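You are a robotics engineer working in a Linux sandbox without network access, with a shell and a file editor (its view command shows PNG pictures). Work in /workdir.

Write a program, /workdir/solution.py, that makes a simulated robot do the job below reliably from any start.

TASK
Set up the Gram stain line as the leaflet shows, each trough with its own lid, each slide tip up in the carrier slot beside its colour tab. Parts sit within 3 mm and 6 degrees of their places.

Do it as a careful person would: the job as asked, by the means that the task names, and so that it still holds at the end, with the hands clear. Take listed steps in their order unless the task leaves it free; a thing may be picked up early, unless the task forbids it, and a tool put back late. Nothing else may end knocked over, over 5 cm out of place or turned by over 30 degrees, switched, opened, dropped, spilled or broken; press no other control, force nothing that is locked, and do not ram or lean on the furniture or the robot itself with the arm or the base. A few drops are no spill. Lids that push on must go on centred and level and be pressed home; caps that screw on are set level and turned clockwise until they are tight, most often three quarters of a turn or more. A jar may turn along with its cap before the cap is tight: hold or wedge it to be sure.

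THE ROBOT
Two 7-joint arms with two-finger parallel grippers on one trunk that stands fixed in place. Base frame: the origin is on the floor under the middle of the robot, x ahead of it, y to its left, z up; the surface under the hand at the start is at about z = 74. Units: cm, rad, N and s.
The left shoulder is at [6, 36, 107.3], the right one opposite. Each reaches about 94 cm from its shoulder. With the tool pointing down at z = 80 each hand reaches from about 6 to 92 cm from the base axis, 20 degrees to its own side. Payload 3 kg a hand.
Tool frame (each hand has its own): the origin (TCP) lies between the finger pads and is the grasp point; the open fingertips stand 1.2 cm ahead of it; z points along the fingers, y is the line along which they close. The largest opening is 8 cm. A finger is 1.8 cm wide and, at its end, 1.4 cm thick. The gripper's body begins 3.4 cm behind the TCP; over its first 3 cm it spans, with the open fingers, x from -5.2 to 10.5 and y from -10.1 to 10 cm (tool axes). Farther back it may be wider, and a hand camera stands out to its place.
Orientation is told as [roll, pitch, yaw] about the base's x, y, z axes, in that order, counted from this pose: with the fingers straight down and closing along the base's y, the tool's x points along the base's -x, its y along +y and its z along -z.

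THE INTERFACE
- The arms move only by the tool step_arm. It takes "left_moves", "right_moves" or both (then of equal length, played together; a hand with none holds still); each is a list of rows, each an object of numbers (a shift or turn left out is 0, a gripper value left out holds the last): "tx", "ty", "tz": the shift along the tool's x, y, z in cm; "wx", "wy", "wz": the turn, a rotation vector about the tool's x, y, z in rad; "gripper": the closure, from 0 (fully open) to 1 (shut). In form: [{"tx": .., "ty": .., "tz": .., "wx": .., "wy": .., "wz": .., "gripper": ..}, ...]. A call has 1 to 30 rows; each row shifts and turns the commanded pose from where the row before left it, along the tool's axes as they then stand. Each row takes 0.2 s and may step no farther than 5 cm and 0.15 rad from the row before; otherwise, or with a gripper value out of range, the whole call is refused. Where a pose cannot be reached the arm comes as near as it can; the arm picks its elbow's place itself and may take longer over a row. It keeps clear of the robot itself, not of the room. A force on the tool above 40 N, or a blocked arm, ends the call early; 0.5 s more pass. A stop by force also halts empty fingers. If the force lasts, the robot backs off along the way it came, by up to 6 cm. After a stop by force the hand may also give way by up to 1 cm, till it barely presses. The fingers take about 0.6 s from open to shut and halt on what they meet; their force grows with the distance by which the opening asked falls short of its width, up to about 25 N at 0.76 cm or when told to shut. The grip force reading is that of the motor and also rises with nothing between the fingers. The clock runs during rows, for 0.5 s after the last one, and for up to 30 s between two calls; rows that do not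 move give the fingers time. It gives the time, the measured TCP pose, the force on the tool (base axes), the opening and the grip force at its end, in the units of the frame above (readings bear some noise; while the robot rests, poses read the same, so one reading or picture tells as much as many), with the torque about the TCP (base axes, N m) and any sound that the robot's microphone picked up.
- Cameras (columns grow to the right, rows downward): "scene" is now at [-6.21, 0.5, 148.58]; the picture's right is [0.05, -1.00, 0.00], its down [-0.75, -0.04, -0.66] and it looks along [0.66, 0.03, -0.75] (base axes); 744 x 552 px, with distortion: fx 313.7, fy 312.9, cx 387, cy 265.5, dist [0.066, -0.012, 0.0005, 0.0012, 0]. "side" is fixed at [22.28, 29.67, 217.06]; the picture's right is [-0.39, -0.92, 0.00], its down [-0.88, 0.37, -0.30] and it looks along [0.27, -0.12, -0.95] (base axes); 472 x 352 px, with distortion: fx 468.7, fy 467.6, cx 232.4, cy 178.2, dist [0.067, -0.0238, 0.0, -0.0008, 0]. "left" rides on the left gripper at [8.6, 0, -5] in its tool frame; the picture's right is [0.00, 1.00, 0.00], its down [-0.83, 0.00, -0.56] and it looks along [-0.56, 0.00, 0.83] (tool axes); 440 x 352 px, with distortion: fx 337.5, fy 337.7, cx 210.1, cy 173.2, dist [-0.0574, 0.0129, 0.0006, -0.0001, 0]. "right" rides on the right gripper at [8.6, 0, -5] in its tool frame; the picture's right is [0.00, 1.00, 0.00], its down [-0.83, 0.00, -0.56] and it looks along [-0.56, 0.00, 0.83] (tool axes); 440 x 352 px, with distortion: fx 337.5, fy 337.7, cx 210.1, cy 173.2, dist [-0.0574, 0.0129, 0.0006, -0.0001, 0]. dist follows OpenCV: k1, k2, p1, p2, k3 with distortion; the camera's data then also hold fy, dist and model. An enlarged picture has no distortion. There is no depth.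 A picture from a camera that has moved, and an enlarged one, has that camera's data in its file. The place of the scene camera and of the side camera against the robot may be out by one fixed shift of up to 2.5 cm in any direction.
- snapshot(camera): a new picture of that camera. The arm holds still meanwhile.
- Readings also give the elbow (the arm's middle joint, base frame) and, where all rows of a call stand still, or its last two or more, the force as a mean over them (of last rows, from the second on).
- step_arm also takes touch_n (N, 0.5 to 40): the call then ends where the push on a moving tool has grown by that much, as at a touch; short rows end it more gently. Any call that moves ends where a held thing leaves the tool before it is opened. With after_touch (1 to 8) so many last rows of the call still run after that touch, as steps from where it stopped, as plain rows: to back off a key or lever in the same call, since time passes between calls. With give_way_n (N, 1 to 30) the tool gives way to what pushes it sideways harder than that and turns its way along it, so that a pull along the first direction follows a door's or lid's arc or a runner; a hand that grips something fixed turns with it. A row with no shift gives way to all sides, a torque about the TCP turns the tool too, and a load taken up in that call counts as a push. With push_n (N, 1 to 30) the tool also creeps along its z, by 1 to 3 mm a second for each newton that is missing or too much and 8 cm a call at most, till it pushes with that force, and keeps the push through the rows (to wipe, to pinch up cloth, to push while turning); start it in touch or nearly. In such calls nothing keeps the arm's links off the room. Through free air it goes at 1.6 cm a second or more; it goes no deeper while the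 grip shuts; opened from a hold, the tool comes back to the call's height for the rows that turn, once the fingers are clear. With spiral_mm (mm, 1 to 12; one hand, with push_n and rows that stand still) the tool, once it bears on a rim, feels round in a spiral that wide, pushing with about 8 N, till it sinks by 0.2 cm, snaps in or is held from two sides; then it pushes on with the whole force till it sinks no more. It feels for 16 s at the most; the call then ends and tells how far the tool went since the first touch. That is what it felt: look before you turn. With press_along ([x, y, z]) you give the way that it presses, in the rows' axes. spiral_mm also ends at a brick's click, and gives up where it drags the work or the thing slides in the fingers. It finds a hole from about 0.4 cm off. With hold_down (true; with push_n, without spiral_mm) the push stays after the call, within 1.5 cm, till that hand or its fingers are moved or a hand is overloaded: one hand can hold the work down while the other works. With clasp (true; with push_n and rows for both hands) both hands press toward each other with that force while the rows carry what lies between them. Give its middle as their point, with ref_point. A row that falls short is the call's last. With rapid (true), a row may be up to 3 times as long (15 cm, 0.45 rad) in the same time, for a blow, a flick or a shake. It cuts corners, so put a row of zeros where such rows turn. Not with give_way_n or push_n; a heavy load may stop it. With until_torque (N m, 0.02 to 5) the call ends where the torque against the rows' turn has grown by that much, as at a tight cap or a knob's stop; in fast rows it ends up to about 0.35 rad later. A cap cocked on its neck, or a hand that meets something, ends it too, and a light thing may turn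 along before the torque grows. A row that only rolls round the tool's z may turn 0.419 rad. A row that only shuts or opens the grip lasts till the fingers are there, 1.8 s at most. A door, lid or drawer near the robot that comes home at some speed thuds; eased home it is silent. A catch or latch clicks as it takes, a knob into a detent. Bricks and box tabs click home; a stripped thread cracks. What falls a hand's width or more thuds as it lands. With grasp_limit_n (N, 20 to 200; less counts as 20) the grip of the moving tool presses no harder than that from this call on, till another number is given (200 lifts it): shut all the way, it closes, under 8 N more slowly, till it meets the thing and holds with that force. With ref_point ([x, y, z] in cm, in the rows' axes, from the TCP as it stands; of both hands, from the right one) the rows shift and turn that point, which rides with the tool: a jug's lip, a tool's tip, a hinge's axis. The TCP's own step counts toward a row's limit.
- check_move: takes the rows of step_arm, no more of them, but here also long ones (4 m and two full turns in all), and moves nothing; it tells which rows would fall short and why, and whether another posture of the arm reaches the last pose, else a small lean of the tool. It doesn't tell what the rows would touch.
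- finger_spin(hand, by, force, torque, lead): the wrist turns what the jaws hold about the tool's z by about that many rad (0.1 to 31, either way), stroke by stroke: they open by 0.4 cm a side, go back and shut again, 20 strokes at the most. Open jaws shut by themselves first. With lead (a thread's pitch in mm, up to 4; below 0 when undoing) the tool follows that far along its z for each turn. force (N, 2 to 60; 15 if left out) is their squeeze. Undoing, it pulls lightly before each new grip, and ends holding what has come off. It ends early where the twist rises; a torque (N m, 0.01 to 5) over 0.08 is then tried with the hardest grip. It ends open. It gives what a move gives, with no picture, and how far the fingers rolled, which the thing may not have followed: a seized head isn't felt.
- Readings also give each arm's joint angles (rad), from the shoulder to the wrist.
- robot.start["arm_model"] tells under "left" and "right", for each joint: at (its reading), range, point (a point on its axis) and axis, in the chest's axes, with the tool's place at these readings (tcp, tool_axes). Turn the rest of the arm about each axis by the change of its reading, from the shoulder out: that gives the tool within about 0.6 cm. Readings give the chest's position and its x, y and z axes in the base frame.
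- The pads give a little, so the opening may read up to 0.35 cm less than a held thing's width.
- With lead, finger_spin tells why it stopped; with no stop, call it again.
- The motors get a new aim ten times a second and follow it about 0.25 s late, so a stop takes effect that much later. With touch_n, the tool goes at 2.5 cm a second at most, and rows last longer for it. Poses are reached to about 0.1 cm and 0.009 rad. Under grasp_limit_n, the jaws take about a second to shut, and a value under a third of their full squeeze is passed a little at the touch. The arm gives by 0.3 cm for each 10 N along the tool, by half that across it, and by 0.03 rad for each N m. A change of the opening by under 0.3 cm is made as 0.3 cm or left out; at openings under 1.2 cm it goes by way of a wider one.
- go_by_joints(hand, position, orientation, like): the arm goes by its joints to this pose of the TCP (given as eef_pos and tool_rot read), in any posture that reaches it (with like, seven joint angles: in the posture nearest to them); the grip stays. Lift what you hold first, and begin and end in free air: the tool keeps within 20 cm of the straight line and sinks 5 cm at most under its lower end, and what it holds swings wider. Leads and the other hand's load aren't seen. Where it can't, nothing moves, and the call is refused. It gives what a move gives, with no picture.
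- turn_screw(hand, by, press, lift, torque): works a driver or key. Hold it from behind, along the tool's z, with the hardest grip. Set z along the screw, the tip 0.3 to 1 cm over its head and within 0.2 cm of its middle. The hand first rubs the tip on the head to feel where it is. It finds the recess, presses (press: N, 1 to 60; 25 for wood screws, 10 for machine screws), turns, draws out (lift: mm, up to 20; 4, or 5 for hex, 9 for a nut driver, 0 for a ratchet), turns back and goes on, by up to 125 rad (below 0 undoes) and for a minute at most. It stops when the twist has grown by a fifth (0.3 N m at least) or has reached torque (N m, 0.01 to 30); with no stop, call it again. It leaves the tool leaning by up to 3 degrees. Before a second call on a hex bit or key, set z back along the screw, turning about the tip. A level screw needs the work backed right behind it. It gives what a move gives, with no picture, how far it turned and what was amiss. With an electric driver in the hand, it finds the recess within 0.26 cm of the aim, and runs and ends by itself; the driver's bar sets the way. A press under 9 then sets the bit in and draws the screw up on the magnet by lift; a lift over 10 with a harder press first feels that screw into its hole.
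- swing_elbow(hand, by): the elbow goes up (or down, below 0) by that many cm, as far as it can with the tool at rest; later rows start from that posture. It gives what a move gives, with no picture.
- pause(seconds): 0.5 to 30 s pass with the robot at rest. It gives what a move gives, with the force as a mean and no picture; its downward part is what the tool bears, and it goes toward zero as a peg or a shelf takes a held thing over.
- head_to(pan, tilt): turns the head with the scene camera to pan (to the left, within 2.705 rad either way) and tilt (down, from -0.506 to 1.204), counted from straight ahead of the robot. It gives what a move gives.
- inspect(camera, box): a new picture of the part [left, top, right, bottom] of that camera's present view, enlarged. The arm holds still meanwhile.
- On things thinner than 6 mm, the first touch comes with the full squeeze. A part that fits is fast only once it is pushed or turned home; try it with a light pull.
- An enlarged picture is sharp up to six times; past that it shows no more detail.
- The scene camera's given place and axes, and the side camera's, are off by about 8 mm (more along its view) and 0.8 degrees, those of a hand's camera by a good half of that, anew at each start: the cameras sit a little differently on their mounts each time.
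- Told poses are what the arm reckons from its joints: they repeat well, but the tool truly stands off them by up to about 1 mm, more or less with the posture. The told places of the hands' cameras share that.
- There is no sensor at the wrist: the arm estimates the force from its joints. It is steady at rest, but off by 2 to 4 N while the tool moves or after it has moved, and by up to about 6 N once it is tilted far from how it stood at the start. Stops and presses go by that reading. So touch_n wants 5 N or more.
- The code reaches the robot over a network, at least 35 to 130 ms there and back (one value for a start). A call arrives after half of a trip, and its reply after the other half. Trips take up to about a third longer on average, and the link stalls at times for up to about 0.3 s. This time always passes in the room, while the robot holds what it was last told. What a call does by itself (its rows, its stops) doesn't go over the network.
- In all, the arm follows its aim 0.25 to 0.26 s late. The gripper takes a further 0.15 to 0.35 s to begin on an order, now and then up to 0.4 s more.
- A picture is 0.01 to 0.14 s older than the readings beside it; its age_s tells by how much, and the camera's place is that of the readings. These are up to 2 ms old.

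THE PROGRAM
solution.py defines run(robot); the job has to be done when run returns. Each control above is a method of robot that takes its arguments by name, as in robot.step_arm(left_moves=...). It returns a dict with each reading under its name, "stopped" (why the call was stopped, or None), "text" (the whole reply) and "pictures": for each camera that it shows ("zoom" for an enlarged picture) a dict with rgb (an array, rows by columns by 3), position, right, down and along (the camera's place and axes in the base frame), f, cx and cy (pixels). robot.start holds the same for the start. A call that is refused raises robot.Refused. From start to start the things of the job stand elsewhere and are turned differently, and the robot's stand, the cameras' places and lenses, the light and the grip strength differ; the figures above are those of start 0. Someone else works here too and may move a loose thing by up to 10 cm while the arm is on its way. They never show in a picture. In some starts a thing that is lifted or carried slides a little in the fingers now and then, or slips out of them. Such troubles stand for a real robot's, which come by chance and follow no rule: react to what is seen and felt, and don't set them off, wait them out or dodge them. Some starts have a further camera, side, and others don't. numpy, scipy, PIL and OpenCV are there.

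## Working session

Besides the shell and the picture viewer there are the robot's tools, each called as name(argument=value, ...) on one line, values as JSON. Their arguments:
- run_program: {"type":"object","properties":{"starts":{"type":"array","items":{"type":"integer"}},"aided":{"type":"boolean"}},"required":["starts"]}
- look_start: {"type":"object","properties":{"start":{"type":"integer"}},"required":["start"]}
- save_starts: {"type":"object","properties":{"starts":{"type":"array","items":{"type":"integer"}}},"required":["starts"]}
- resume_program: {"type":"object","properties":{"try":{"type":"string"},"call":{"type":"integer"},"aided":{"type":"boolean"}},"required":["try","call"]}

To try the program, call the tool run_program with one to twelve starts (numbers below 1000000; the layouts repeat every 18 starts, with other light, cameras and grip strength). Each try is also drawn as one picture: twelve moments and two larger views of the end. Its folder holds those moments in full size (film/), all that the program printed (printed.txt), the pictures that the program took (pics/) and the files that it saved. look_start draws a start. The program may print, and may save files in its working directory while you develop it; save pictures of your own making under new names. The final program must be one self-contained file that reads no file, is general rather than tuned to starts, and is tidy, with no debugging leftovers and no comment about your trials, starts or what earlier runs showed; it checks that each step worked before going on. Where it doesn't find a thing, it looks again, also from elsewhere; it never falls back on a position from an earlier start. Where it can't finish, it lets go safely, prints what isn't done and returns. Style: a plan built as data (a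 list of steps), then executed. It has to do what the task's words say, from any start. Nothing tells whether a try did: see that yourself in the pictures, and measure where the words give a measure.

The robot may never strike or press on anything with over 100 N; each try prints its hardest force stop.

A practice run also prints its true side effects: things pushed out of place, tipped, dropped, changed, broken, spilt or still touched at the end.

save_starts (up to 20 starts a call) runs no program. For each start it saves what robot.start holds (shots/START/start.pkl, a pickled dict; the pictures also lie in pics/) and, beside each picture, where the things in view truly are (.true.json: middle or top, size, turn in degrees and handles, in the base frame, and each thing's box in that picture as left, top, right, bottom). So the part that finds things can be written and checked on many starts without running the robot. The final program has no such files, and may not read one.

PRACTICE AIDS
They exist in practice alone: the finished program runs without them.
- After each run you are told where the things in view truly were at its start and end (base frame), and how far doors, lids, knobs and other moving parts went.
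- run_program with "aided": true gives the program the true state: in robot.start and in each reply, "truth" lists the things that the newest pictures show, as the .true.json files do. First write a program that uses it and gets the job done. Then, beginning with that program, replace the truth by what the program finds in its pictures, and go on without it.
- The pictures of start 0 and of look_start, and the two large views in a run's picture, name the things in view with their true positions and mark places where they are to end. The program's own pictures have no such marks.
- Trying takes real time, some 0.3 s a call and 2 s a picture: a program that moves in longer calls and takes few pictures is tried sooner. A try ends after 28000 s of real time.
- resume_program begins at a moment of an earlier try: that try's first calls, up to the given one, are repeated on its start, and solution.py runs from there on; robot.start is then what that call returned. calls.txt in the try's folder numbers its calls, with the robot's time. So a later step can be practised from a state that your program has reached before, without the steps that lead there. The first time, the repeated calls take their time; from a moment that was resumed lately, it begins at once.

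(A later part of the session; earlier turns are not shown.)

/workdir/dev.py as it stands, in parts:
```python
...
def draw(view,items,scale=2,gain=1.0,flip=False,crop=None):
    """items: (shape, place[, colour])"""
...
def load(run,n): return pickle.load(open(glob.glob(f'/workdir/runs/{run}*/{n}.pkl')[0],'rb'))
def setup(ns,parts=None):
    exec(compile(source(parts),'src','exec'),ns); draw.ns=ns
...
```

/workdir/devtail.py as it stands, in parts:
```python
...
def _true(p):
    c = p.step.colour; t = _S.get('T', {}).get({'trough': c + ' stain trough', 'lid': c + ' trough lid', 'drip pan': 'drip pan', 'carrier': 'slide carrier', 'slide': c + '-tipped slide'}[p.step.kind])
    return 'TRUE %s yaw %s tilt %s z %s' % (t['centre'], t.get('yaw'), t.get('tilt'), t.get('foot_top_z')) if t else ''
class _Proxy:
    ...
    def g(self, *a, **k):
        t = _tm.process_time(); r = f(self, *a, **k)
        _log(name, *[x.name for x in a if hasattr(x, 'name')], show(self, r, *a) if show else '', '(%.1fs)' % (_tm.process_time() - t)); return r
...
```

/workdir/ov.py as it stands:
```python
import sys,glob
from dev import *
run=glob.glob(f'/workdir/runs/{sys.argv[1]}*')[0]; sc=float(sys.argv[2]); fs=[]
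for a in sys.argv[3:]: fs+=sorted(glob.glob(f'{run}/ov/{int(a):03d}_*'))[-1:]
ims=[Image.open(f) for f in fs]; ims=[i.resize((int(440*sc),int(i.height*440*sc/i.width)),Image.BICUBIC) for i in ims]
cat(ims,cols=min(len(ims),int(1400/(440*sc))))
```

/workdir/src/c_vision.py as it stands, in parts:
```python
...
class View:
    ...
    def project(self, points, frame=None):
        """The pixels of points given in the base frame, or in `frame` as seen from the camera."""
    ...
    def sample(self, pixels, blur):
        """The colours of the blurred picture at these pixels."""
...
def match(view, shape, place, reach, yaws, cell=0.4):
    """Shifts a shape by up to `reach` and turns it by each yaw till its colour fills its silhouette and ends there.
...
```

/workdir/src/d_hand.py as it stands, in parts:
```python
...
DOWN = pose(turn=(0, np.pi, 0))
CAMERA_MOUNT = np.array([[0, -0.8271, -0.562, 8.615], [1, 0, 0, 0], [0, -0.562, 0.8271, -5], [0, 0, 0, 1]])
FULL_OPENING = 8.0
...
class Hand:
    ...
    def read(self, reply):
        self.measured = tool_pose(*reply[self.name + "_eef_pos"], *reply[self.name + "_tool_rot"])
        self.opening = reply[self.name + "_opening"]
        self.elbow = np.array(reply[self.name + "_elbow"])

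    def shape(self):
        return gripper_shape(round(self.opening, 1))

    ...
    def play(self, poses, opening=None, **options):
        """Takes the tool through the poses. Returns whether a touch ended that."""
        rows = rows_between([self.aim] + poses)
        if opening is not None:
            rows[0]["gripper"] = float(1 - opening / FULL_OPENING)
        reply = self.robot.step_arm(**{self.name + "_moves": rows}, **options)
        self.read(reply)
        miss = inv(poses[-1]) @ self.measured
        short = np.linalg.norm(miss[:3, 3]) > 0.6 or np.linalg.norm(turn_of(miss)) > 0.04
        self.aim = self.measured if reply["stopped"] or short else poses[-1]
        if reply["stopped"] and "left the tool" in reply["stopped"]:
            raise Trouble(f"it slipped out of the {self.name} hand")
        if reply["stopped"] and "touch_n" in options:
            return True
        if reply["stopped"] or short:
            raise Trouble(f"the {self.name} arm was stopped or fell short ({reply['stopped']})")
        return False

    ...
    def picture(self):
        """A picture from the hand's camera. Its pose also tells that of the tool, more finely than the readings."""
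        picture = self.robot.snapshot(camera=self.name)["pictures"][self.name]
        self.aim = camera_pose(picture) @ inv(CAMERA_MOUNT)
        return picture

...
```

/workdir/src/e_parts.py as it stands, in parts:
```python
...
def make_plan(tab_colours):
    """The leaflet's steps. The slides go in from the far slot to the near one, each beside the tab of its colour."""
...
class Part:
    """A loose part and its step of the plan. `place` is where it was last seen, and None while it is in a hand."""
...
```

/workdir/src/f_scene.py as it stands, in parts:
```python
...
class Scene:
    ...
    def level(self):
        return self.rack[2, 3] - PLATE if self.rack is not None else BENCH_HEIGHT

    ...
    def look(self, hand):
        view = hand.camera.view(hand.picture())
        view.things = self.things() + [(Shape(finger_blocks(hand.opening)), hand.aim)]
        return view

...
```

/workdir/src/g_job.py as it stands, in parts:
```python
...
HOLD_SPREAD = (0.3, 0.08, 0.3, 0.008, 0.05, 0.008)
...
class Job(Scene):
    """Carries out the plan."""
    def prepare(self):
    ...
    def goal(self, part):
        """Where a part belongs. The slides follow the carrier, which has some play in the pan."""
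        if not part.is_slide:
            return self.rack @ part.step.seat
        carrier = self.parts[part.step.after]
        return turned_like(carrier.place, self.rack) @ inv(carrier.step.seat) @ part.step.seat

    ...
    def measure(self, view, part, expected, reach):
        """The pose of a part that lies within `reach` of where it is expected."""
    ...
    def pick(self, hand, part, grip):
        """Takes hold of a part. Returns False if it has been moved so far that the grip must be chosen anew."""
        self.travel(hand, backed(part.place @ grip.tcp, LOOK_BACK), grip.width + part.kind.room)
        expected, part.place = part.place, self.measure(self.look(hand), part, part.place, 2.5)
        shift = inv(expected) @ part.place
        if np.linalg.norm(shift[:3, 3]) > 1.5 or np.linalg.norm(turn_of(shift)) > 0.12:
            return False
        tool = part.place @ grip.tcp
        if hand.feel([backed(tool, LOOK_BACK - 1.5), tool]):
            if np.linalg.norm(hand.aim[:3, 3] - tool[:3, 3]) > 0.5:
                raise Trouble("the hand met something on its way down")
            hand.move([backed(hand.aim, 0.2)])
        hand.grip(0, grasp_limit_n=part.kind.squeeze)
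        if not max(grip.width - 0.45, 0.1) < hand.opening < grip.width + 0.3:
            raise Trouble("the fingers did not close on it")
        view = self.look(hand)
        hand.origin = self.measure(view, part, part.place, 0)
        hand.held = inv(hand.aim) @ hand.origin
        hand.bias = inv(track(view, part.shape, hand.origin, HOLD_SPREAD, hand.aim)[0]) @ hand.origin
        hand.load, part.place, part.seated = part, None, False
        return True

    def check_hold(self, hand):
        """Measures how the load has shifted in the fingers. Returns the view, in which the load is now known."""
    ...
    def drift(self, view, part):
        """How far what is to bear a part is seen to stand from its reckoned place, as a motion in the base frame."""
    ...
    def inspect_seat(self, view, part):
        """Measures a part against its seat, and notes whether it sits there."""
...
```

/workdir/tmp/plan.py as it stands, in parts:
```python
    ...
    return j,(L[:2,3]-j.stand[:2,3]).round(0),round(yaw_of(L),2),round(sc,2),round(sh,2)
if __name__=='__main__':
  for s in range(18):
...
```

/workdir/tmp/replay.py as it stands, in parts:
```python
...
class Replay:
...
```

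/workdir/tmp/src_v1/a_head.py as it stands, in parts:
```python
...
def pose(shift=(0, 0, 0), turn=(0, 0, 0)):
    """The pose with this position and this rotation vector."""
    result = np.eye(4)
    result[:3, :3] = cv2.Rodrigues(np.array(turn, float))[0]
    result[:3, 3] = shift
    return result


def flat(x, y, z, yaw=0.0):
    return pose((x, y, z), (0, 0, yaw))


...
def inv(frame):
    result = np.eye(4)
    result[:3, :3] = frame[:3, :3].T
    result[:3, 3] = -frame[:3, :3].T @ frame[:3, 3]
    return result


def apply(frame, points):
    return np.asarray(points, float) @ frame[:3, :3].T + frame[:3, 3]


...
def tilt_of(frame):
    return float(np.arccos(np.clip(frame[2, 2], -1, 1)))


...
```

```bash
cd /workdir; grep -n "choose\|inspect_seat\|recover\|find_again\|swing" runs/009_start1/log.txt | cut -c1-170; echo; awk '/choose red trough/{f=1} f{print} /recover/{if(f) exit}' runs/009_start1/log.txt | cut -c1-200 | head -70
```

```text
2:  4.7   #2 swing [-10.6, 30.8, 134.9] [-0.365, -0.815, -0.127, 2.855, -0.103, 1.1, -0.405]
11: 25.8   #20 swing [28.3, 31.09, 130.7] [0.072, 0.534, 0.419, 1.854, -0.293, 0.815, -0.469]
19: 46.0   #34 swing [25.5, -32.58, 133.3] [0.066, 0.401, 0.258, 2.03, -0.152, 0.726, -0.675]
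25: 62.4   #46 swing [-11.59, -33.3, 134.7] [-0.258, -0.824, -0.236, 2.855, -0.194, 1.1, -0.33]
42: 62.4 choose purple trough ('right', 4.8, '[63.54 10.34 79.81|0.000 -0.000 -0.001]', '[60.20 -39.33 79.31|-0.000 0.000 -0.070]') (0.3s)
63:101.8 inspect_seat purple trough (True, '[65.24 10.34 74.51|0.000 0.000 -0.001]') (0.3s)
65:108.3   #68 swing [-9.9, -29.31, 135.1] [-0.428, -0.81, -0.065, 2.855, -0.051, 1.093, -0.452]
66:108.3 choose brown trough ('left', 4.8, '[65.23 2.74 79.81|0.000 -0.000 -0.001]', '[54.04 20.39 79.31|0.000 0.000 0.292]') (0.6s)
87:132.8 inspect_seat brown trough (True, '[65.23 2.74 74.51|0.000 0.000 -0.001]') (0.3s)
89:137.6 choose white trough ('right', 4.8, '[65.22 -4.86 79.81|0.000 -0.000 -0.001]', '[76.17 -34.06 79.31|0.000 -0.000 2.242]') (0.6s)
110:165.3 inspect_seat white trough (True, '[65.22 -4.86 74.51|0.000 0.000 -0.001]') (0.4s)
112:171.2   #99 swing [-12.32, -34.91, 134.28] [-0.194, -0.838, -0.298, 2.852, -0.246, 1.115, -0.288]
113:171.2 choose red trough ('left', 4.8, '[61.92 -12.46 79.81|0.000 -0.000 -0.001]', '[48.95 32.70 79.31|0.000 -0.000 0.042]') (0.5s)
181:251.8 recover left red trough  (0.4s)
183:254.4 find_again red trough [52.33 32.84 74.01|0.000 0.000 0.039] (0.2s)
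184:254.4 choose red trough ('left', 4.8, '[63.52 -12.46 79.81|0.000 -0.000 -0.001]', '[50.64 32.77 79.31|0.000 -0.000 0.039]') (0.5s)
205:280.0 inspect_seat red trough (True, '[65.22 -12.46 74.51|0.000 0.000 -0.001]') (0.5s)
206:280.0 choose purple lid ('left', 1.4, '[65.24 10.34 82.26|0.000 -0.000 -0.001]', '[70.76 35.94 76.46|0.000 -0.000 0.074]') (0.6s)
227:302.5 inspect_seat purple lid (True, '[65.24 10.34 79.81|0.000 0.000 -0.001]') (0.6s)
229:307.1 choose brown lid ('right', 1.4, '[65.23 2.74 82.26|0.000 -0.000 -0.001]', '[58.91 -55.59 76.46|0.000 -0.000 0.013]') (0.7s)
250:330.5 inspect_seat brown lid (True, '[65.23 2.74 79.81|0.000 0.000 -0.001]') (0.6s)
252:337.3   #189 swing [-11.1, -32.48, 134.89] [-0.297, -0.812, -0.202, 2.855, -0.159, 1.098, -0.367]
253:337.3 choose white lid ('left', 3.6, '[65.22 -4.86 82.26|0.000 -0.000 -1.572]', '[76.16 21.67 76.46|0.000 -0.000 -1.986]') (0.8s)
305:414.4 recover left white lid  (0.6s)
307:418.9 find_again white lid [75.99 21.51 74.01|0.000 0.000 2.719] (0.2s)
308:418.9 choose white lid ('left', 3.6, '[65.22 -4.86 82.26|0.000 -0.000 -1.572]', '[75.99 21.51 76.46|0.000 -0.000 -1.993]') (1.1s)
329:443.8 inspect_seat white lid (False, '[65.07 -4.94 79.95|-0.001 0.003 -0.001]') (0.7s)
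331:449.8   #241 swing [-12.3, 34.99, 134.29] [-0.188, -0.836, -0.304, 2.85, -0.251, 1.119, -0.29]
334:449.8 choose red lid ('right', 1.4, '[65.22 -12.46 82.26|0.000 -0.000 -0.001]', '[52.75 -31.64 76.46|0.000 0.000 0.026]') (0.4s)
355:473.0 inspect_seat red lid (True, '[65.22 -12.46 79.81|0.000 0.000 -0.001]') (0.8s)
356:473.0 choose teal drip pan ('right', 0.3, '[59.96 -20.06 77.21|0.000 -0.200 1.570]', '[53.84 7.11 76.71|0.000 -0.200 -0.260]') (2.5s)
377:501.2 inspect_seat teal drip pan (True, '[65.21 -20.06 74.51|0.000 0.000 -0.001]') (0.4s)
378:501.2 choose black carrier ('right', 3.6, '[61.21 -20.06 78.87|0.000 -0.300 -0.001]', '[52.25 -19.72 78.07|0.000 -0.300 1.852]') (5.4s)
380:510.1   #276 swing [22.28, -39.98, 135.29] [-0.606, 0.332, 0.81, 2.424, 0.12, 0.515, -1.778]
394:523.6 recover right black carrier  (0.5s)
396:529.3   #287 swing [-4.88, -20.99, 134.2] [-0.806, -0.845, 0.307, 2.852, 0.255, 1.124, -0.709]
397:529.3 find_again black carrier [53.56 -23.22 74.01|0.000 0.000 1.950] (0.2s)
398:529.3 choose black carrier ('right', 3.6, '[61.21 -20.06 78.36|0.000 -0.200 -0.001]', '[55.04 -26.94 77.56|-0.000 -0.200 1.950]') (5.1s)
419:563.1 inspect_seat black carrier (True, '[65.22 -19.99 74.81|0.000 0.000 0.004]') (0.8s)
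420:563.1 choose white slide ('right', 2.6, '[68.97 -19.98 82.36|0.000 -0.000 0.004]', '[77.41 -14.36 81.96|-0.000 -0.000 -0.001]') (0.1s)
441:587.0 inspect_seat white slide (True, '[68.97 -19.98 75.21|0.000 0.000 0.004]') (0.1s)
442:587.0 choose orange slide ('right', 2.6, '[67.47 -19.98 82.51|0.000 -0.200 0.004]', '[77.42 2.44 82.11|0.000 -0.200 -0.001]') (0.3s)
463:611.1 inspect_seat orange slide (True, '[67.47 -19.98 75.21|0.000 0.000 0.004]') (0.1s)
464:611.1 choose yellow slide ('right', 2.6, '[65.97 -19.99 82.51|0.000 -0.200 0.004]', '[77.41 -3.16 82.11|0.000 -0.200 -0.001]') (0.2s)
485:634.8 inspect_seat yellow slide (True, '[65.97 -19.99 75.21|0.000 0.000 0.004]') (0.2s)
486:634.8 choose blue slide ('right', 2.6, '[64.47 -19.99 82.36|0.000 -0.000 0.004]', '[77.40 -19.96 81.96|-0.000 -0.000 -0.001]') (0.2s)
507:657.9 inspect_seat blue slide (True, '[64.47 -19.99 75.21|0.000 0.000 0.004]') (0.1s)
509:662.6   #360 swing [-11.39, -33.28, 134.81] [-0.262, -0.817, -0.23, 2.845, -0.187, 1.11, -0.342]
510:662.6 choose pink slide ('left', 2.6, '[62.97 -20.00 82.51|0.000 -0.200 0.004]', '[77.42 8.04 82.11|0.000 -0.200 -0.001]') (0.3s)
531:688.7 inspect_seat pink slide (True, '[62.97 -20.00 75.21|0.000 0.000 0.004]') (0.1s)
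533:695.2   #376 swing [-9.48, 29.59, 135.3] [-0.424, -0.794, -0.068, 2.85, -0.058, 1.084, -0.452]
534:695.2 choose green slide ('right', 2.6, '[61.47 -20.01 82.44|-0.000 -0.100 0.004]', '[77.41 -8.76 82.04|0.000 -0.100 -0.001]') (0.2s)
555:720.9 inspect_seat green slide (True, '[61.47 -20.01 75.21|0.000 0.000 0.004]') (0.1s)

171.2 choose red trough ('left', 4.8, '[61.92 -12.46 79.81|0.000 -0.000 -0.001]', '[48.95 32.70 79.31|0.000 -0.000 0.042]') (0.5s)
174.0   #101 l 10  [49.02, 32.85, 87.27] [0.0, -0.002, 0.045] F [0.4, 2.9, -1.1] o 5.96   
174.0     track red [0.23 -0.01 -0.05|-0.000 0.000 -0.013] 0.84
178.5   #103 l 17 {'touch_n': 7.0} [48.91, 32.82, 79.23] [0.0, -0.001, 0.03] F [1.6, 1.0, -0.8] o 5.96   
180.2   #104 l 1 {'grasp_limit_n': 200} [48.92, 32.82, 79.22] [0.0, -0.003, 0.03] F [1.6, 1.0, -1.0] o 4.76   
180.2     track red [0.06 0.03 -0.03|-0.000 -0.000 -0.001] 0.75
180.2     track red [-0.01 0.01 0.23|-0.000 -0.036 0.000] 0.94
180.2 pick left red trough (True, '[52.23 32.87 73.98|-0.000 -0.000 0.029]', 'bias', '[-0.19 -0.01 0.11|-0.000 0.036 0.000]', 'TRUE [52.2, 32.9, 77.0] yaw -88.0 tilt 0 z [74.0, 80.0]') (1.0s)
186.0   #106 l 22  [61.74, -12.4, 87.6] [-0.003, 0.0, -0.005] F [0.7, -0.9, -0.9] o 4.76   
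186.0     track red [0.03 -0.01 -0.04|0.004 0.001 0.001] 0.92
186.0 check_hold left ('[64.99 -12.49 82.43|-0.007 0.004 -0.005]', 'TRUE [64.9, -12.5, 85.4] yaw -90.0 tilt 0 z [82.4, 88.4]') (0.3s)
189.7   #108 l 14 {'touch_n': 7.0} [62.07, -12.42, 81.49] [0.005, -0.007, 0.003] F [1.3, 0.8, -1.3] o 4.76   
189.7     track red [0.01 0.01 -0.15|-0.002 0.030 -0.001] 0.97
189.7 check_hold left ('[65.19 -12.44 76.39|0.003 0.028 0.003]', 'TRUE [65.3, -12.5, 79.3] yaw -90.0 tilt 0 z [76.3, 82.3]') (0.1s)
189.7     fit [ 0.001 -0.006  0.004  0.   ] [0.74 0.   0.   0.  ]
191.5   #110 l 4  [61.87, -12.43, 81.4] [0.0, -0.035, -0.005] F [2.8, 2.3, -1.6] o 4.76   
191.5     track red [-0.01 -0.00 0.00|-0.000 0.003 -0.001] 1.00
191.5 check_hold left ('[65.14 -12.46 76.36|-0.001 0.003 -0.005]', 'TRUE [65.1, -12.5, 79.3] yaw -90.0 tilt 2 z [76.1, 82.4]') (0.1s)
191.5     fit [0.013 0.02  0.006 0.   ] [0.74 0.   0.   0.  ]
194.2   #112 l 11 {'touch_n': 7.0} [61.94, -12.47, 80.49] [0.0, -0.038, 0.003] F [-1.0, 1.7, -0.5] o 4.76 the force on the tool changed by  
197.1   #113 l 2 {'push_n': 10, 'spiral_mm': 5, 'press_along': [0.037990855326937155, -2.3649159887340065e-18, 0.9992780868764849]} [61.83, -12.4, 79.75] [0.0, -0.032, -0.004] F [0.1, 1.3, 0.7] o 4.76
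197.1     track red [-0.01 -0.00 0.01|-0.000 0.001 -0.000] 0.93
197.1 check_hold left ('[65.09 -12.45 74.73|-0.001 0.006 -0.003]', 'TRUE [65.1, -12.5, 77.7] yaw -90.0 tilt 2 z [74.5, 80.8]') (0.1s)
198.8   #115 l 5  [61.8, -12.42, 81.38] [0.0, -0.033, -0.004] F [0.9, 0.0, -2.1] o 4.76   
198.8     track red [-0.00 0.00 0.02|-0.000 -0.000 -0.000] 0.98
198.8 check_hold left ('[65.05 -12.48 76.37|-0.001 0.005 -0.003]', 'TRUE [65.1, -12.5, 79.3] yaw -90.0 tilt 2 z [76.1, 82.5]') (0.1s)
198.8     fit [ 0.005 -0.008  0.027  0.   ] [0.71 0.   0.   0.  ]
200.6   #117 l 4  [62.28, -12.46, 81.4] [0.0, -0.041, -0.005] F [0.7, 1.0, -1.5] o 4.76   
200.6     track red [-0.00 -0.00 -0.00|-0.000 -0.006 0.000] 0.95
200.6 check_hold left ('[65.58 -12.51 76.42|-0.001 -0.008 -0.004]', 'TRUE [65.6, -12.5, 79.3] yaw -90.0 tilt 2 z [76.1, 82.5]') (0.1s)
200.6     fit [ 0.013  0.002 -0.003  0.   ] [0.75 0.   0.   0.  ]
203.3   #119 l 11 {'touch_n': 7.0} [62.19, -12.39, 80.52] [0.0, -0.036, 0.005] F [0.0, -0.2, -1.7] o 4.76 the force on the tool changed by  
212.5   #120 l 2 {'push_n': 10, 'spiral_mm': 5, 'press_along': [0.03599222450386936, 6.776263578034403e-20, 0.9993520699809768]} [61.87, -12.28, 79.97] [-0.016, -0.084, 0.0] F [2.6, -1.5, -1.5] o 4.76
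212.5     track red [-0.03 -0.00 0.02|0.000 -0.045 -0.000] 0.93
212.5 check_hold left ('[65.61 -12.44 75.31|-0.017 -0.097 0.001]', 'TRUE [65.4, -12.4, 78.3] yaw -90.0 tilt 8 z [74.5, 82.0]') (0.1s)
214.2   #122 l 5  [61.85, -12.21, 81.53] [-0.016, -0.084, 0.0] F [1.5, 0.5, -4.3] o 4.76   
214.2     track red [0.01 0.00 -0.00|0.000 -0.011 -0.001] 0.97
214.2 check_hold left ('[65.61 -12.37 76.91|-0.017 -0.107 0.003]', 'TRUE [65.3, -12.3, 79.8] yaw -90.0 tilt 8 z [76.1, 83.6]') (0.1s)
214.2     fit [-0.003 -0.01  -0.007  0.   ] [0.72 0.   0.   0.  ]
216.0   #124 l 4  [61.95, -12.37, 81.31] [0.0, 0.022, -0.002] F [0.7, 0.9, -2.9] o 4.76   
216.0     track red [-0.01 -0.00 0.03|-0.000 0.004 0.000] 0.97
216.0 check_hold left ('[65.18 -12.44 76.31|-0.001 0.002 0.000]', 'TRUE [65.2, -12.4, 79.3] yaw -90.0 tilt 2 z [76.1, 82.4]') (0.1s)
216.0     fit [-0.019 -0.005 -0.     0.   ] [0.72 0.   0.   0.  ]
218.6   #126 l 11 {'touch_n': 7.0} [61.89, -12.41, 80.42] [0.0, 0.019, 0.0] F [0.0, -0.5, -1.4] o 4.76 the force on the tool changed by  
221.3   #127 l 2 {'push_n': 10, 'spiral_mm': 5, 'press_along': [-0.018998856853967194, -0.0, 0.9998195054299763]} [61.89, -12.44, 79.73] [0.002, 0.043, -0.009] F [0.2, 0.7, -0.7] o 4.76 it sank and be
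221.3     track red [-0.02 -0.00 0.02|-0.000 -0.001 0.000] 0.94
221.3 check_hold left ('[65.06 -12.48 74.67|0.001 0.021 -0.007]', 'TRUE [65.1, -12.5, 77.6] yaw -90.0 tilt 1 z [74.5, 80.7]') (0.1s)
223.1   #129 l 5  [61.85, -12.38, 81.45] [0.004, 0.04, -0.009] F [0.9, -0.1, -2.8] o 4.76   
223.1     track red [-0.01 0.00 0.03|0.000 0.001 -0.000] 0.97
223.1 check_hold left ('[65.02 -12.45 76.41|0.002 0.020 -0.006]', 'TRUE [65.1, -12.5, 79.3] yaw -90.0 tilt 1 z [76.2, 82.4]') (0.1s)
223.1     fit [ 0.013 -0.001  0.008  0.   ] [0.71 0.   0.   0.  ]
224.9   #131 l 4  [62.25, -12.44, 81.31] [0.0, 0.026, 0.0] F [-0.4, -0.1, -0.6] o 4.76   
224.9     track red [-0.02 0.00 0.03|0.000 -0.001 -0.000] 0.95
224.9 check_hold left ('[65.50 -12.46 76.33|-0.000 0.006 0.003]', 'TRUE [65.5, -12.5, 79.2] yaw -90.0 tilt 2 z [76.1, 82.4]') (0.1s)
224.9     fit [0.015 0.009 0.015 0.   ] [0.72 0.   0.   0.  ]
228.0   #133 l 11 {'touch_n': 7.0} [62.29, -12.46, 80.28] [0.0, 0.012, -0.005] F [1.1, 0.3, -3.3] o 4.76 the force on the tool changed by  
236.4   #134 l 2 {'push_n': 10, 'spiral_mm': 5, 'press_along': [-0.011999712002073469, 2.1582399496039573e-18, 0.9999280008639958]} [61.84, -12.3, 79.95] [-0.012, -0.009, -0.001] F [1.3, -1.8, -1.7] o
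236.4     track red [-0.04 -0.00 0.02|0.001 -0.055 0.000] 0.94
236.4 check_hold left ('[65.56 -12.40 75.24|-0.015 -0.086 0.003]', 'TRUE [65.3, -12.4, 78.2] yaw -90.0 tilt 8 z [74.5, 81.9]') (0.1s)
238.1   #136 l 5  [61.85, -12.24, 81.53] [-0.012, -0.009, -0.001] F [0.0, 0.5, -3.2] o 4.76   
242.9   #137 l 21  [48.97, 32.82, 87.37] [0.005, 0.075, 0.026] F [2.4, 0.6, -3.1] o 4.76   
242.9     track red [-0.05 -0.00 0.03|-0.001 -0.002 0.000] 0.89
242.9 check_hold left ('[52.28 32.89 82.44|0.005 -0.003 0.027]', 'TRUE [52.3, 32.9, 85.4] yaw -88.0 tilt 3 z [82.1, 88.7]') (0.3s)
247.3   #139 l 17 {'touch_n': 7.0} [48.97, 32.77, 79.67] [-0.003, 0.077, 0.024] F [-0.5, 0.4, -2.2] o 4.76   
248.8   #140 l 5 {'touch_n': 7.0} [48.97, 32.79, 79.28] [-0.002, 0.077, 0.024] F [0.8, 1.5, 0.0] o 4.76 the force on the tool changed by  
249.8   #141 l 1  [48.97, 32.78, 79.27] [-0.002, 0.077, 0.024] F [0.7, 1.5, -0.6] o 5.96   
251.8   #142 l 7  [49.65, 32.79, 87.21] [-0.002, 0.077, 0.024] F [-0.6, 2.2, -2.9] o 5.96   
251.8 release left red trough ('[52.27 32.88 74.28|-0.002 -0.001 0.027]', 'TRUE [52.2, 32.8, 77.0] yaw -88.0 tilt 0 z [74.0, 80.0]') (0.0s)
251.8 recover left red trough  (0.4s)
```

```bash
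cd /workdir; python ov.py 009_start1 1.5 105 109 102 148;  awk '/choose white lid/{f=1} f{print} /recover/{if(f) exit}' runs/009_start1/log.txt | cut -c1-200 | grep -v "  track\|  fit" | head -40
```

```text
337.3 choose white lid ('left', 3.6, '[65.22 -4.86 82.26|0.000 -0.000 -1.572]', '[76.16 21.67 76.46|0.000 -0.000 -1.986]') (0.8s)
342.0   #191 l 19  [76.13, 21.79, 84.43] [0.003, 0.002, -1.981] F [0.1, 0.7, -2.5] o 4.76   
346.4   #193 l 17 {'touch_n': 7.0} [76.03, 21.77, 76.32] [-0.005, -0.002, -1.99] F [0.1, 1.1, 0.5] o 4.76   
347.8   #194 l 1 {'grasp_limit_n': 200} [76.04, 21.77, 76.35] [-0.005, -0.002, -1.99] F [0.0, 1.1, 0.4] o 3.52   
347.8 pick left white lid (True, '[75.97 21.49 73.97|0.000 -0.000 2.720]', 'bias', '[0.00 -0.01 0.00|-0.001 0.001 0.000]', 'TRUE [76.1, 21.7, 75.3] yaw 66.0 tilt 0 z [74.0, 76.6]') (0.7s)
352.5   #196 l 17  [65.1, -4.58, 86.74] [-0.002, -0.002, -1.571] F [3.2, 2.2, -1.0] o 3.52   
352.5 check_hold left ('[65.15 -4.44 84.09|0.030 0.001 -3.139]', 'TRUE [65.1, -4.6, 85.4] yaw 90.0 tilt 0 z [84.1, 86.7]') (0.3s)
355.1   #198 l 8 {'touch_n': 7.0} [65.18, -5.02, 83.86] [0.0, 0.026, -1.578] F [2.9, 0.1, -1.1] o 3.52   
355.1 check_hold left ('[65.24 -4.82 81.18|0.008 0.003 3.135]', 'TRUE [65.2, -5.0, 82.5] yaw 90.0 tilt 2 z [81.1, 83.8]') (0.3s)
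358.0   #200 l 10 {'touch_n': 7.0} [65.3, -5.22, 83.23] [-0.002, 0.031, -1.569] F [1.3, -0.2, -0.4] o 3.52 the force on the tool changed by  
363.5   #201 l 2 {'push_n': 10, 'spiral_mm': 5, 'press_along': [-0.030995035071904004, 0.001999037744265169, 0.9995175394403981]} [65.34, -4.99, 82.51] [-0.002, 0.021, -1.569] F [1.4, 0.1, -1.9] o 3.5
363.5 check_hold left ('[65.37 -4.95 79.84|-0.013 0.000 -3.141]', 'TRUE [65.3, -5.0, 81.1] yaw 90.0 tilt 1 z [79.8, 82.5]') (0.1s)
365.2   #203 l 5  [65.36, -4.96, 83.93] [-0.003, 0.023, -1.569] F [3.7, 0.5, -4.1] o 3.52   
365.2 check_hold left ('[65.35 -4.92 81.23|-0.021 -0.001 -3.141]', 'TRUE [65.3, -5.0, 82.6] yaw 90.0 tilt 1 z [81.2, 83.9]') (0.1s)
367.1   #205 l 4  [65.29, -5.22, 83.91] [-0.005, 0.009, -1.568] F [2.7, 0.9, -2.5] o 3.52   
367.1 check_hold left ('[65.28 -5.26 81.21|-0.007 -0.004 -3.142]', 'TRUE [65.3, -5.3, 82.5] yaw 90.0 tilt 0 z [81.2, 83.9]') (0.1s)
369.8   #207 l 10 {'touch_n': 7.0} [65.35, -5.24, 83.15] [-0.002, -0.004, -1.569] F [1.6, 0.5, -0.6] o 3.52 the force on the tool changed by  
374.8   #208 l 2 {'push_n': 10, 'spiral_mm': 5, 'press_along': [0.003999989333341988, 0.001999982666698934, 0.9999900000273333]} [65.34, -4.99, 82.47] [-0.002, 0.005, -1.569] F [0.7, 0.4, 1.1] o 3.52 
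374.8 check_hold left ('[65.38 -5.01 79.80|-0.003 -0.000 -3.141]', 'TRUE [65.3, -5.0, 81.1] yaw 90.0 tilt 0 z [79.8, 82.4]') (0.1s)
376.6   #210 l 5  [65.35, -4.98, 83.9] [-0.002, 0.005, -1.569] F [1.7, -1.0, -2.1] o 3.52   
376.6 check_hold left ('[65.38 -4.97 81.21|-0.002 0.000 3.142]', 'TRUE [65.3, -5.0, 82.5] yaw 90.0 tilt 0 z [81.2, 83.8]') (0.1s)
378.5   #212 l 4  [65.28, -5.51, 83.83] [-0.002, 0.005, -1.569] F [2.2, -0.5, -2.1] o 3.52   
378.5 check_hold left ('[65.32 -5.52 81.15|-0.002 -0.000 3.141]', 'TRUE [65.3, -5.5, 82.5] yaw 90.0 tilt 0 z [81.1, 83.8]') (0.1s)
381.4   #214 l 10 {'touch_n': 7.0} [65.27, -5.54, 83.18] [-0.002, 0.002, -1.569] F [1.6, 0.7, -1.9] o 3.52 the force on the tool changed by  
398.5   #215 l 2 {'push_n': 10, 'spiral_mm': 5, 'press_along': [-0.001999998666666811, 0.001999994666670933, 0.9999960000053334]} [64.99, -5.5, 83.16] [0.0, -0.005, -1.562] F [2.8, -1.7, 5.6] o 3.52  
398.5 check_hold left ('[65.00 -5.55 80.45|0.008 0.001 -3.136]', 'TRUE [65.0, -5.6, 81.8] yaw 90.0 tilt 1 z [80.4, 83.1]') (0.1s)
400.1   #217 l 4  [64.9, -5.36, 83.36] [0.0, -0.005, -1.562] F [1.1, 0.3, -2.4] o 3.52   
404.0   #218 l 16  [76.09, 21.39, 87.34] [-0.007, 0.004, -1.992] F [1.5, -1.3, -1.7] o 3.52   
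404.0 check_hold left ('[76.11 21.36 84.61|0.004 -0.006 2.719]', 'TRUE [76.1, 21.4, 85.9] yaw 66.0 tilt 0 z [84.6, 87.3]') (0.4s)
409.3   #220 l 21 {'touch_n': 7.0} [75.93, 21.62, 77.47] [0.002, 0.005, -1.992] F [-0.1, 0.0, -2.4] o 3.52   
410.9   #221 l 5 {'touch_n': 7.0} [76.0, 21.58, 76.67] [0.0, 0.005, -1.992] F [0.8, 0.0, 2.8] o 3.52   
412.5   #222 l 1  [76.01, 21.57, 76.69] [0.002, 0.005, -1.992] F [0.1, 0.5, -1.8] o 4.72   
414.4   #223 l 7  [75.9, 21.6, 84.4] [0.0, 0.005, -1.992] F [1.4, -0.4, -2.5] o 4.72   
414.4 release left white lid ('[76.04 21.59 73.92|0.001 0.001 2.718]', 'TRUE [76.0, 21.5, 75.3] yaw 66.0 tilt 0 z [74.0, 76.6]') (0.0s)
414.4 recover left white lid  (0.6s)
```

View /workdir/tmp/m0.png

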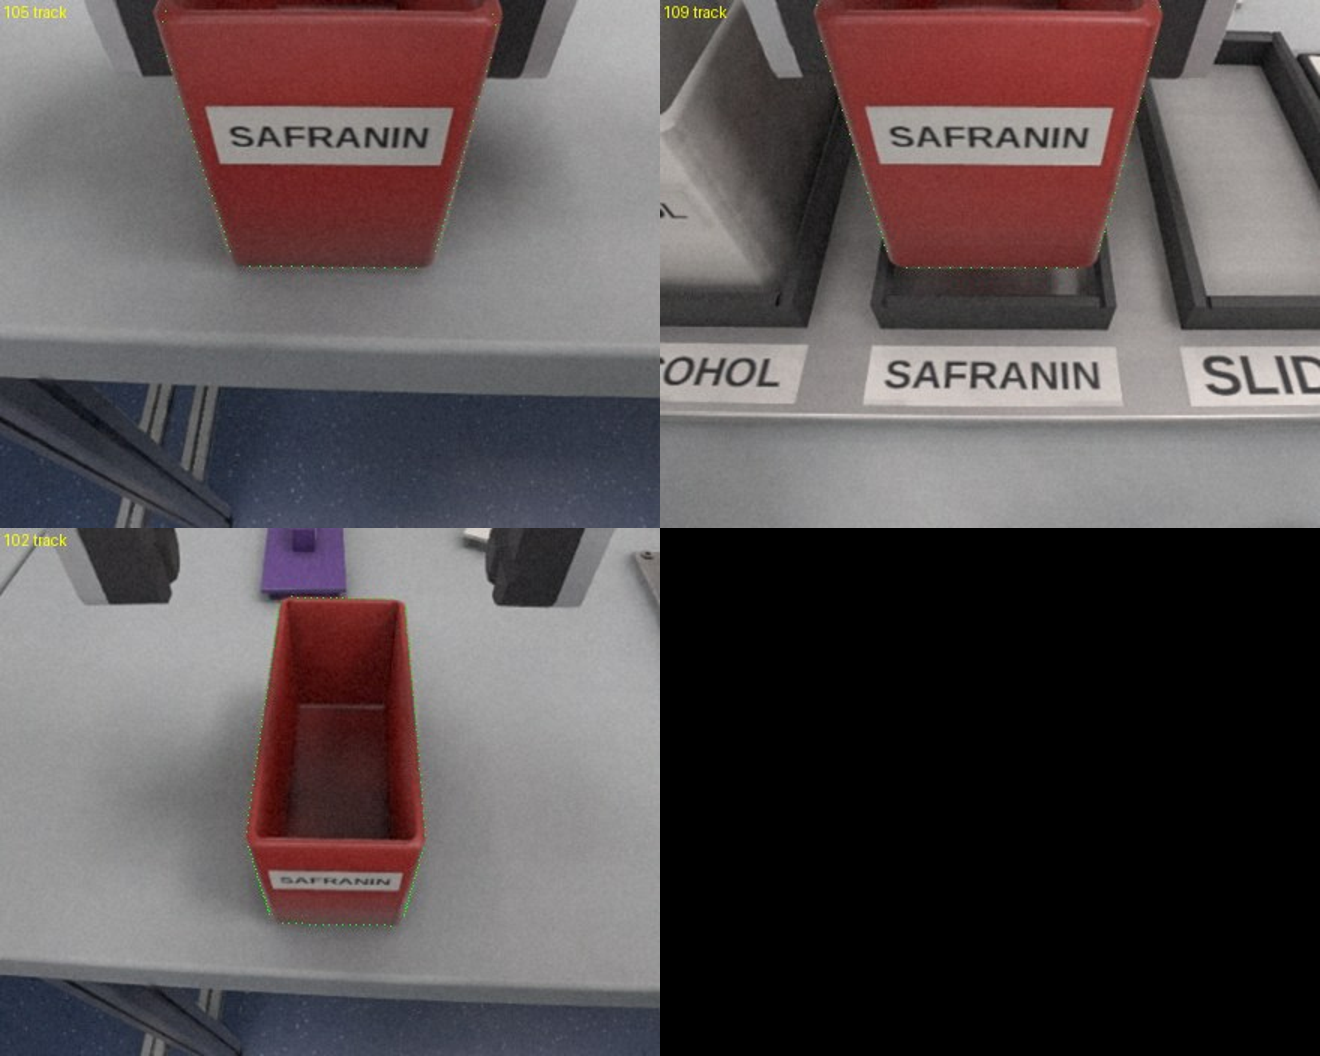

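```bash
cd /workdir; awk '/choose white lid/{f=1} f{print} /choose red lid/{if(f) exit}' runs/009_start1/log.txt | cut -c1-200 | grep  "  fit\|  track" | head -40; python ov.py 009_start1 1 192 195 197 199 204 239
```

```text
342.0     track white [0.09 -0.00 -0.05|-0.000 -0.000 -0.003] 0.96
347.8     track white [0.01 0.24 -0.04|0.000 -0.000 -0.003] 1.00
347.8     track white [-0.01 0.00 0.00|0.001 -0.001 0.000] 1.00
352.5     track white [0.49 -0.00 0.32|0.002 -0.031 -0.002] 0.85
355.1     track white [0.00 0.01 0.00|0.000 -0.004 -0.000] 0.79
355.1     fit [ 0.054 -0.083  0.001  0.   ] [0.45 0.   0.   0.83 0.  ]
363.5     track white [-0.20 -0.00 0.03|-0.000 0.025 0.001] 0.98
365.2     track white [-0.05 0.00 0.00|0.001 0.007 0.000] 0.93
365.2     fit [ 0.06  -0.127 -0.007  0.   ] [0.29 0.   0.   0.87 0.  ]
367.1     track white [0.00 -0.00 0.01|0.000 0.000 0.000] 0.98
367.1     fit [ 0.065 -0.131 -0.042 -0.   ] [0.38 0.   0.   0.85 0.  ]
374.8     track white [-0.00 0.00 0.01|0.000 -0.000 -0.000] 0.98
376.6     track white [0.00 0.00 0.01|0.000 -0.001 0.000] 0.98
376.6     fit [ 0.085 -0.137 -0.014 -0.   ] [0.26 0.   0.   0.86 0.  ]
378.5     track white [-0.00 0.00 0.01|0.000 0.000 0.000] 0.99
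378.5     fit [ 0.116 -0.13  -0.035 -0.   ] [0.19 0.   0.   0.86 0.  ]
398.5     track white [0.00 -0.00 0.01|0.000 -0.001 0.000] 0.99
404.0     track white [-0.00 0.01 0.03|0.000 -0.004 -0.000] 0.91
424.8     track white [-0.08 0.07 -0.06|-0.000 -0.000 -0.000] 0.99
430.7     track white [-0.05 0.20 -0.01|-0.000 -0.000 0.001] 0.96
430.7     track white [-0.00 0.01 0.00|0.001 -0.001 0.000] 0.97
435.3     track white [0.01 -0.01 0.00|-0.001 -0.002 0.001] 0.97
437.2     track white [-0.00 0.01 -0.00|0.000 0.001 0.000] 0.99
437.2     fit [-0.069 -0.029 -0.021 -0.   ] [0.   0.   0.   0.85 0.  ]
443.8     fit [-0.043 -0.063 -0.018  0.   ] [0.62 0.   0.   0.99 0.97]
443.8     track white [-0.11 -0.02 0.16|-0.001 0.003 -0.000] 0.40
```

View /workdir/tmp/m0.png

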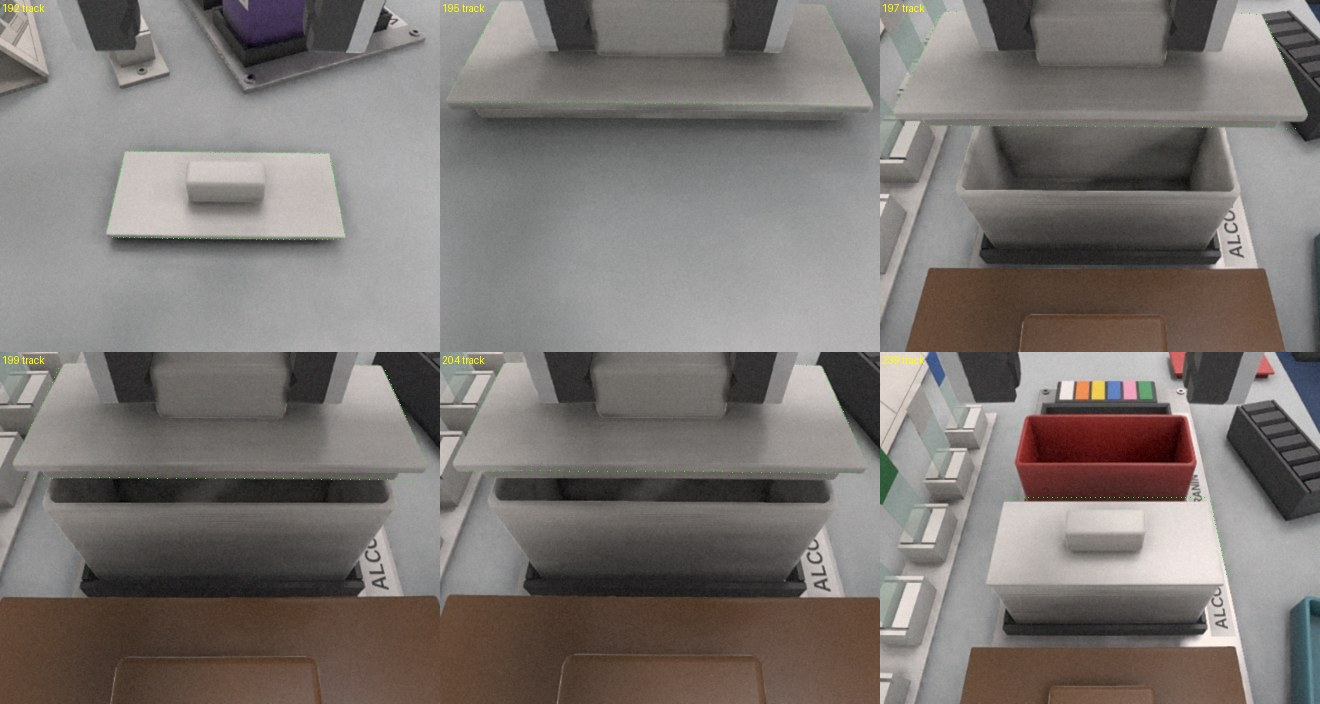

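```bash
cd /workdir; python - <<'E'
def sub(f,a,b,n=1):
    s=open(f).read(); assert s.count(a)>=1,(f,a); open(f,'w').write(s.replace(a,b) if n==0 else s.replace(a,b,n))
sub('src/d_hand.py','''CAMERA_MOUNT = np.array([[0, -0.8271, -0.562, 8.615], [1, 0, 0, 0], [0, -0.562, 0.8271, -5], [0, 0, 0, 1]])''','''CAMERA_MOUNT = pose((8.615, 0, -5), (0, -0.5968, 0)) @ flat(0, 0, 0, np.pi / 2)''')
E
cat > tmp/ev.py <<'E'
"""offline evaluation of the hand-camera measurements of an aided run"""
from tmp.replay import *
import re
setup(globals())
TN=lambda p:{'trough':p.step.colour+' stain trough','lid':p.step.colour+' trough lid','drip pan':'drip pan','carrier':'slide carrier','slide':p.step.colour+'-tipped slide'}[p.step.kind]
def centre(p,pl): return apply(pl,(p.shape.lows.min(0)+p.shape.highs.max(0))/2*[0,0,1])
def prepared(run):
    r=Replay(run); j=Job(r); f=f'/workdir/tmp/prep_{run}.pkl'
    if os.path.exists(f):
        d=pickle.load(open(f,'rb')); j.rack,j.stand,j.leaflet=d['rack'],d['stand'],d['leaflet']; j.overview=d['ov']
        for c,(a,b) in zip((j.hands[0].camera,j.hands[1].camera,j.head),d['cams']): c.correction,c.bench_colour=a,b
        j.parts={(s.kind,s.colour):Part(s) for s in make_plan([k[1] for k in d['parts'] if k[0]=='slide'])}
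        for k,p in j.parts.items(): p.place=d['parts'][k]
        r.n=d['n']
    else:
        for h in j.hands: h.raise_elbow=lambda:None; h.move=lambda *a,**k:None
        j.prepare()
        pickle.dump(dict(n=r.n,ov=j.overview,rack=j.rack,stand=j.stand,leaflet=j.leaflet,cams=[(c.correction,c.bench_colour) for c in(j.hands[0].camera,j.hands[1].camera,j.head)],parts={k:p.place for k,p in j.parts.items()}),open(f,'wb'))
    return r,j
def cases(run):
    """yields job, hand, part, stage, call number, truth"""
    r,j=prepared(run); log=open(glob.glob(f'/workdir/runs/{run}*/log.txt')[0]).read().split('\n')
    names={p.name:p for p in j.parts.values()}; n=0; owner={}
    for l in log:
        m=re.match(r'\s*[\d.]+ +#(\d+)',l)
        if m: n=int(m.group(1))
        m=re.match(r"\s*[\d.]+ choose (.+?) \('",l)
        if m: owner[n+.5]=names[m.group(1)]
    part=None; stage=None; op={'left':8,'right':8}
    for k in range(r.n,len(r.R)):
        name,kw,rep=r.R[k]
        if k-.5 in owner: part=owner[k-.5]; stage='hover'
        if name=='step_arm':
            for h in j.hands: h.read(rep)
            if 'grasp_limit_n' in kw: stage='grip'
            elif stage=='hold' and any('gripper' in row for v in kw.values() if isinstance(v,list) for row in v if isinstance(row,dict)): stage='seat'
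        if name=='snapshot' and part is not None and kw['camera']!='scene':
            r.n=k-1; t=[t for t in rep.get('truth',[]) if t['name']==TN(part)]
            yield j,j.hands[kw['camera']=='right'],part,stage,k,(t[0] if t else None)
            if stage=='grip': stage='hold'
def evaluate(run,only='',show=(),scale=1,quiet=False):
    ims=[]; line=''; shares=[]
    global track
    t0=track
    def spy(view,shape,*a,**k):
        r=t0(view,shape,*a,**k); spy.last=(view,shape,r[0]); shares.append(r[1]); return r
    track=spy
    for j,hand,part,stage,k,t in cases(run):
        if only not in part.name:
            if stage=='seat': part.place,part.seated=j.goal(part),True
            continue
        shares.clear(); extra=''
        if stage=='hover':
            if line and not quiet: print(line)
            line='%-13s %s'%(part.name,hand.name[0]); hand.load=None
        try:
            if stage=='hover':
                if t and not part.is_slide and (part.place is None or np.linalg.norm(centre(part,part.place)-t['centre'])>1): part.place=flat(*t['centre'][:2],j.level(),np.radians(t['yaw']+90))
                pl=part.place=j.measure(j.look(hand),part,part.place,2.5)
            elif stage=='grip': j.take_up(hand,part); pl=hand.origin
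            elif stage=='hold':
                if hand.load is None: continue
                v=j.check_hold(hand); pl=hand.aim@hand.held
                if np.linalg.norm(pl[:2,3]-j.goal(part)[:2,3])<1 and pl[2,3]-j.goal(part)[2,3]<part.kind.entry+1.2: extra=' d%s'%np.round((j.drift(v,part)@j.goal(part)-j.goal(part))[:3,3],2)
            else:
                hand.load=None; j.inspect_seat(j.look(hand),part); pl=spy.last[2]; extra=' '+str(part.seated)
            e=centre(part,pl)-t['centre'] if t else np.zeros(3)
            line+='\n      %s%d %.2f %.2f %.2f t%.0f/%s s%.2f%s'%(stage[:2],k,*e,np.degrees(tilt_of(pl)),t and t.get('tilt'),shares[0] if stage=='grip' else shares[-1],extra)
        except Trouble as tr: line+='\n      %s%d TROUBLE %s'%(stage,k,tr)
        if k in show: ims.append(draw(spy.last[0],[spy.last[1:]],scale,flip=True))
    if not quiet: print(line)
    track=t0
    if ims: cat(ims,cols=min(len(ims),3//scale if scale<2 else 2))
if __name__=='__main__':
    import io,contextlib
    b=io.StringIO()
    with contextlib.redirect_stdout(b): evaluate(sys.argv[1],sys.argv[2] if len(sys.argv)>2 else '',[int(a) for a in sys.argv[4:]],int(sys.argv[3]) if len(sys.argv)>3 else 1)
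    print(b.getvalue().replace('\n      ',' | ').replace('0.','.').replace('  ',' '))
E
python - <<'E'
def sub(f,a,b,n=1):
    s=open(f).read(); assert s.count(a)>=1,(f,a); open(f,'w').write(s.replace(a,b) if n==0 else s.replace(a,b,n))
sub('/workdir/src/g_job.py','''        view = self.look(hand)
        hand.origin = self.measure(view, part, part.place, 0)
        hand.held = inv(hand.aim) @ hand.origin
        hand.bias = inv(track(view, part.shape, hand.origin, HOLD_SPREAD, hand.aim)[0]) @ hand.origin
        hand.load, part.place, part.seated = part, None, False
        return True
''','''        self.take_up(hand, part)
        return True

    def take_up(self, hand, part):
        """Measures how a part sits in the fingers that have closed on it, before it is lifted."""
        view = self.look(hand)
        hand.origin = self.measure(view, part, part.place, 0)
        hand.held = inv(hand.aim) @ hand.origin
        hand.bias = inv(track(view, part.shape, hand.origin, HOLD_SPREAD, hand.aim)[0]) @ hand.origin
        hand.load, part.place, part.seated = part, None, False
''')
E
cat > tmp/lab.py <<'E'
from tmp.ev import *
print(CAMERA_MOUNT)
ims=[]
for j,hand,part,stage,k,t in cases('009_start1'):
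    if part.step.kind!='trough': break
    if stage=='hover': part.place=j.measure(j.look(hand),part,part.place,2.5)
    if stage=='grip':
        v=j.look(hand); pl=j.measure(v,part,part.place,0); s=np.sign(apply(inv(pl),v.pose[:3,3])[0])
        Y,Z=np.meshgrid(np.arange(-2.6,2.6,.02),np.arange(6.2,-.2,-.02)); P=apply(pl,np.stack([0*Y+5.4*s,Y,Z],-1))
        im=v.sample(v.project(P),.4); g=im.min(-1)
        ims.append(Image.fromarray(np.clip(im*150,0,255).astype(np.uint8)))
        col=g[:,(np.abs(Y[0])>1.6)&(np.abs(Y[0])<1.75)].mean(1); d=np.gradient(col); ok=(Z[:,0]>2)&(Z[:,0]<5.3); print(part.name,k,s,Z[np.argmax(d*ok),0],Z[np.argmin(d*ok),0],end=' ')
        zz=Z[np.argmax(d*ok),0]; row=g[(Z[:,0]<zz-.08)&(Z[:,0]>zz-.2)].mean(0); d=np.gradient(row)*(np.abs(Y[0])<2.15); print(Y[0,d.argmax()],Y[0,d.argmin()])
    if stage=='seat': part.place,part.seated=j.goal(part),True
cat(ims)
E
./py tmp/lab.py
```

```text
[[ 0.    -0.827 -0.562  8.615]
 [ 1.     0.     0.     0.   ]
 [ 0.    -0.562  0.827 -5.   ]
 [ 0.     0.     0.     1.   ]]
brown trough 74 -1.0 4.420000000000038 3.1400000000000654 -1.9599999999999995 2.000000000000004
white trough 89 -1.0 4.460000000000037 4.640000000000033 1.960000000000004 -0.11999999999999789
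red trough 105 -1.0 4.500000000000036 3.2800000000000624 -1.9199999999999995 1.960000000000004
red trough 150 -1.0 4.480000000000037 3.2400000000000633 -1.9399999999999995 1.960000000000004
```

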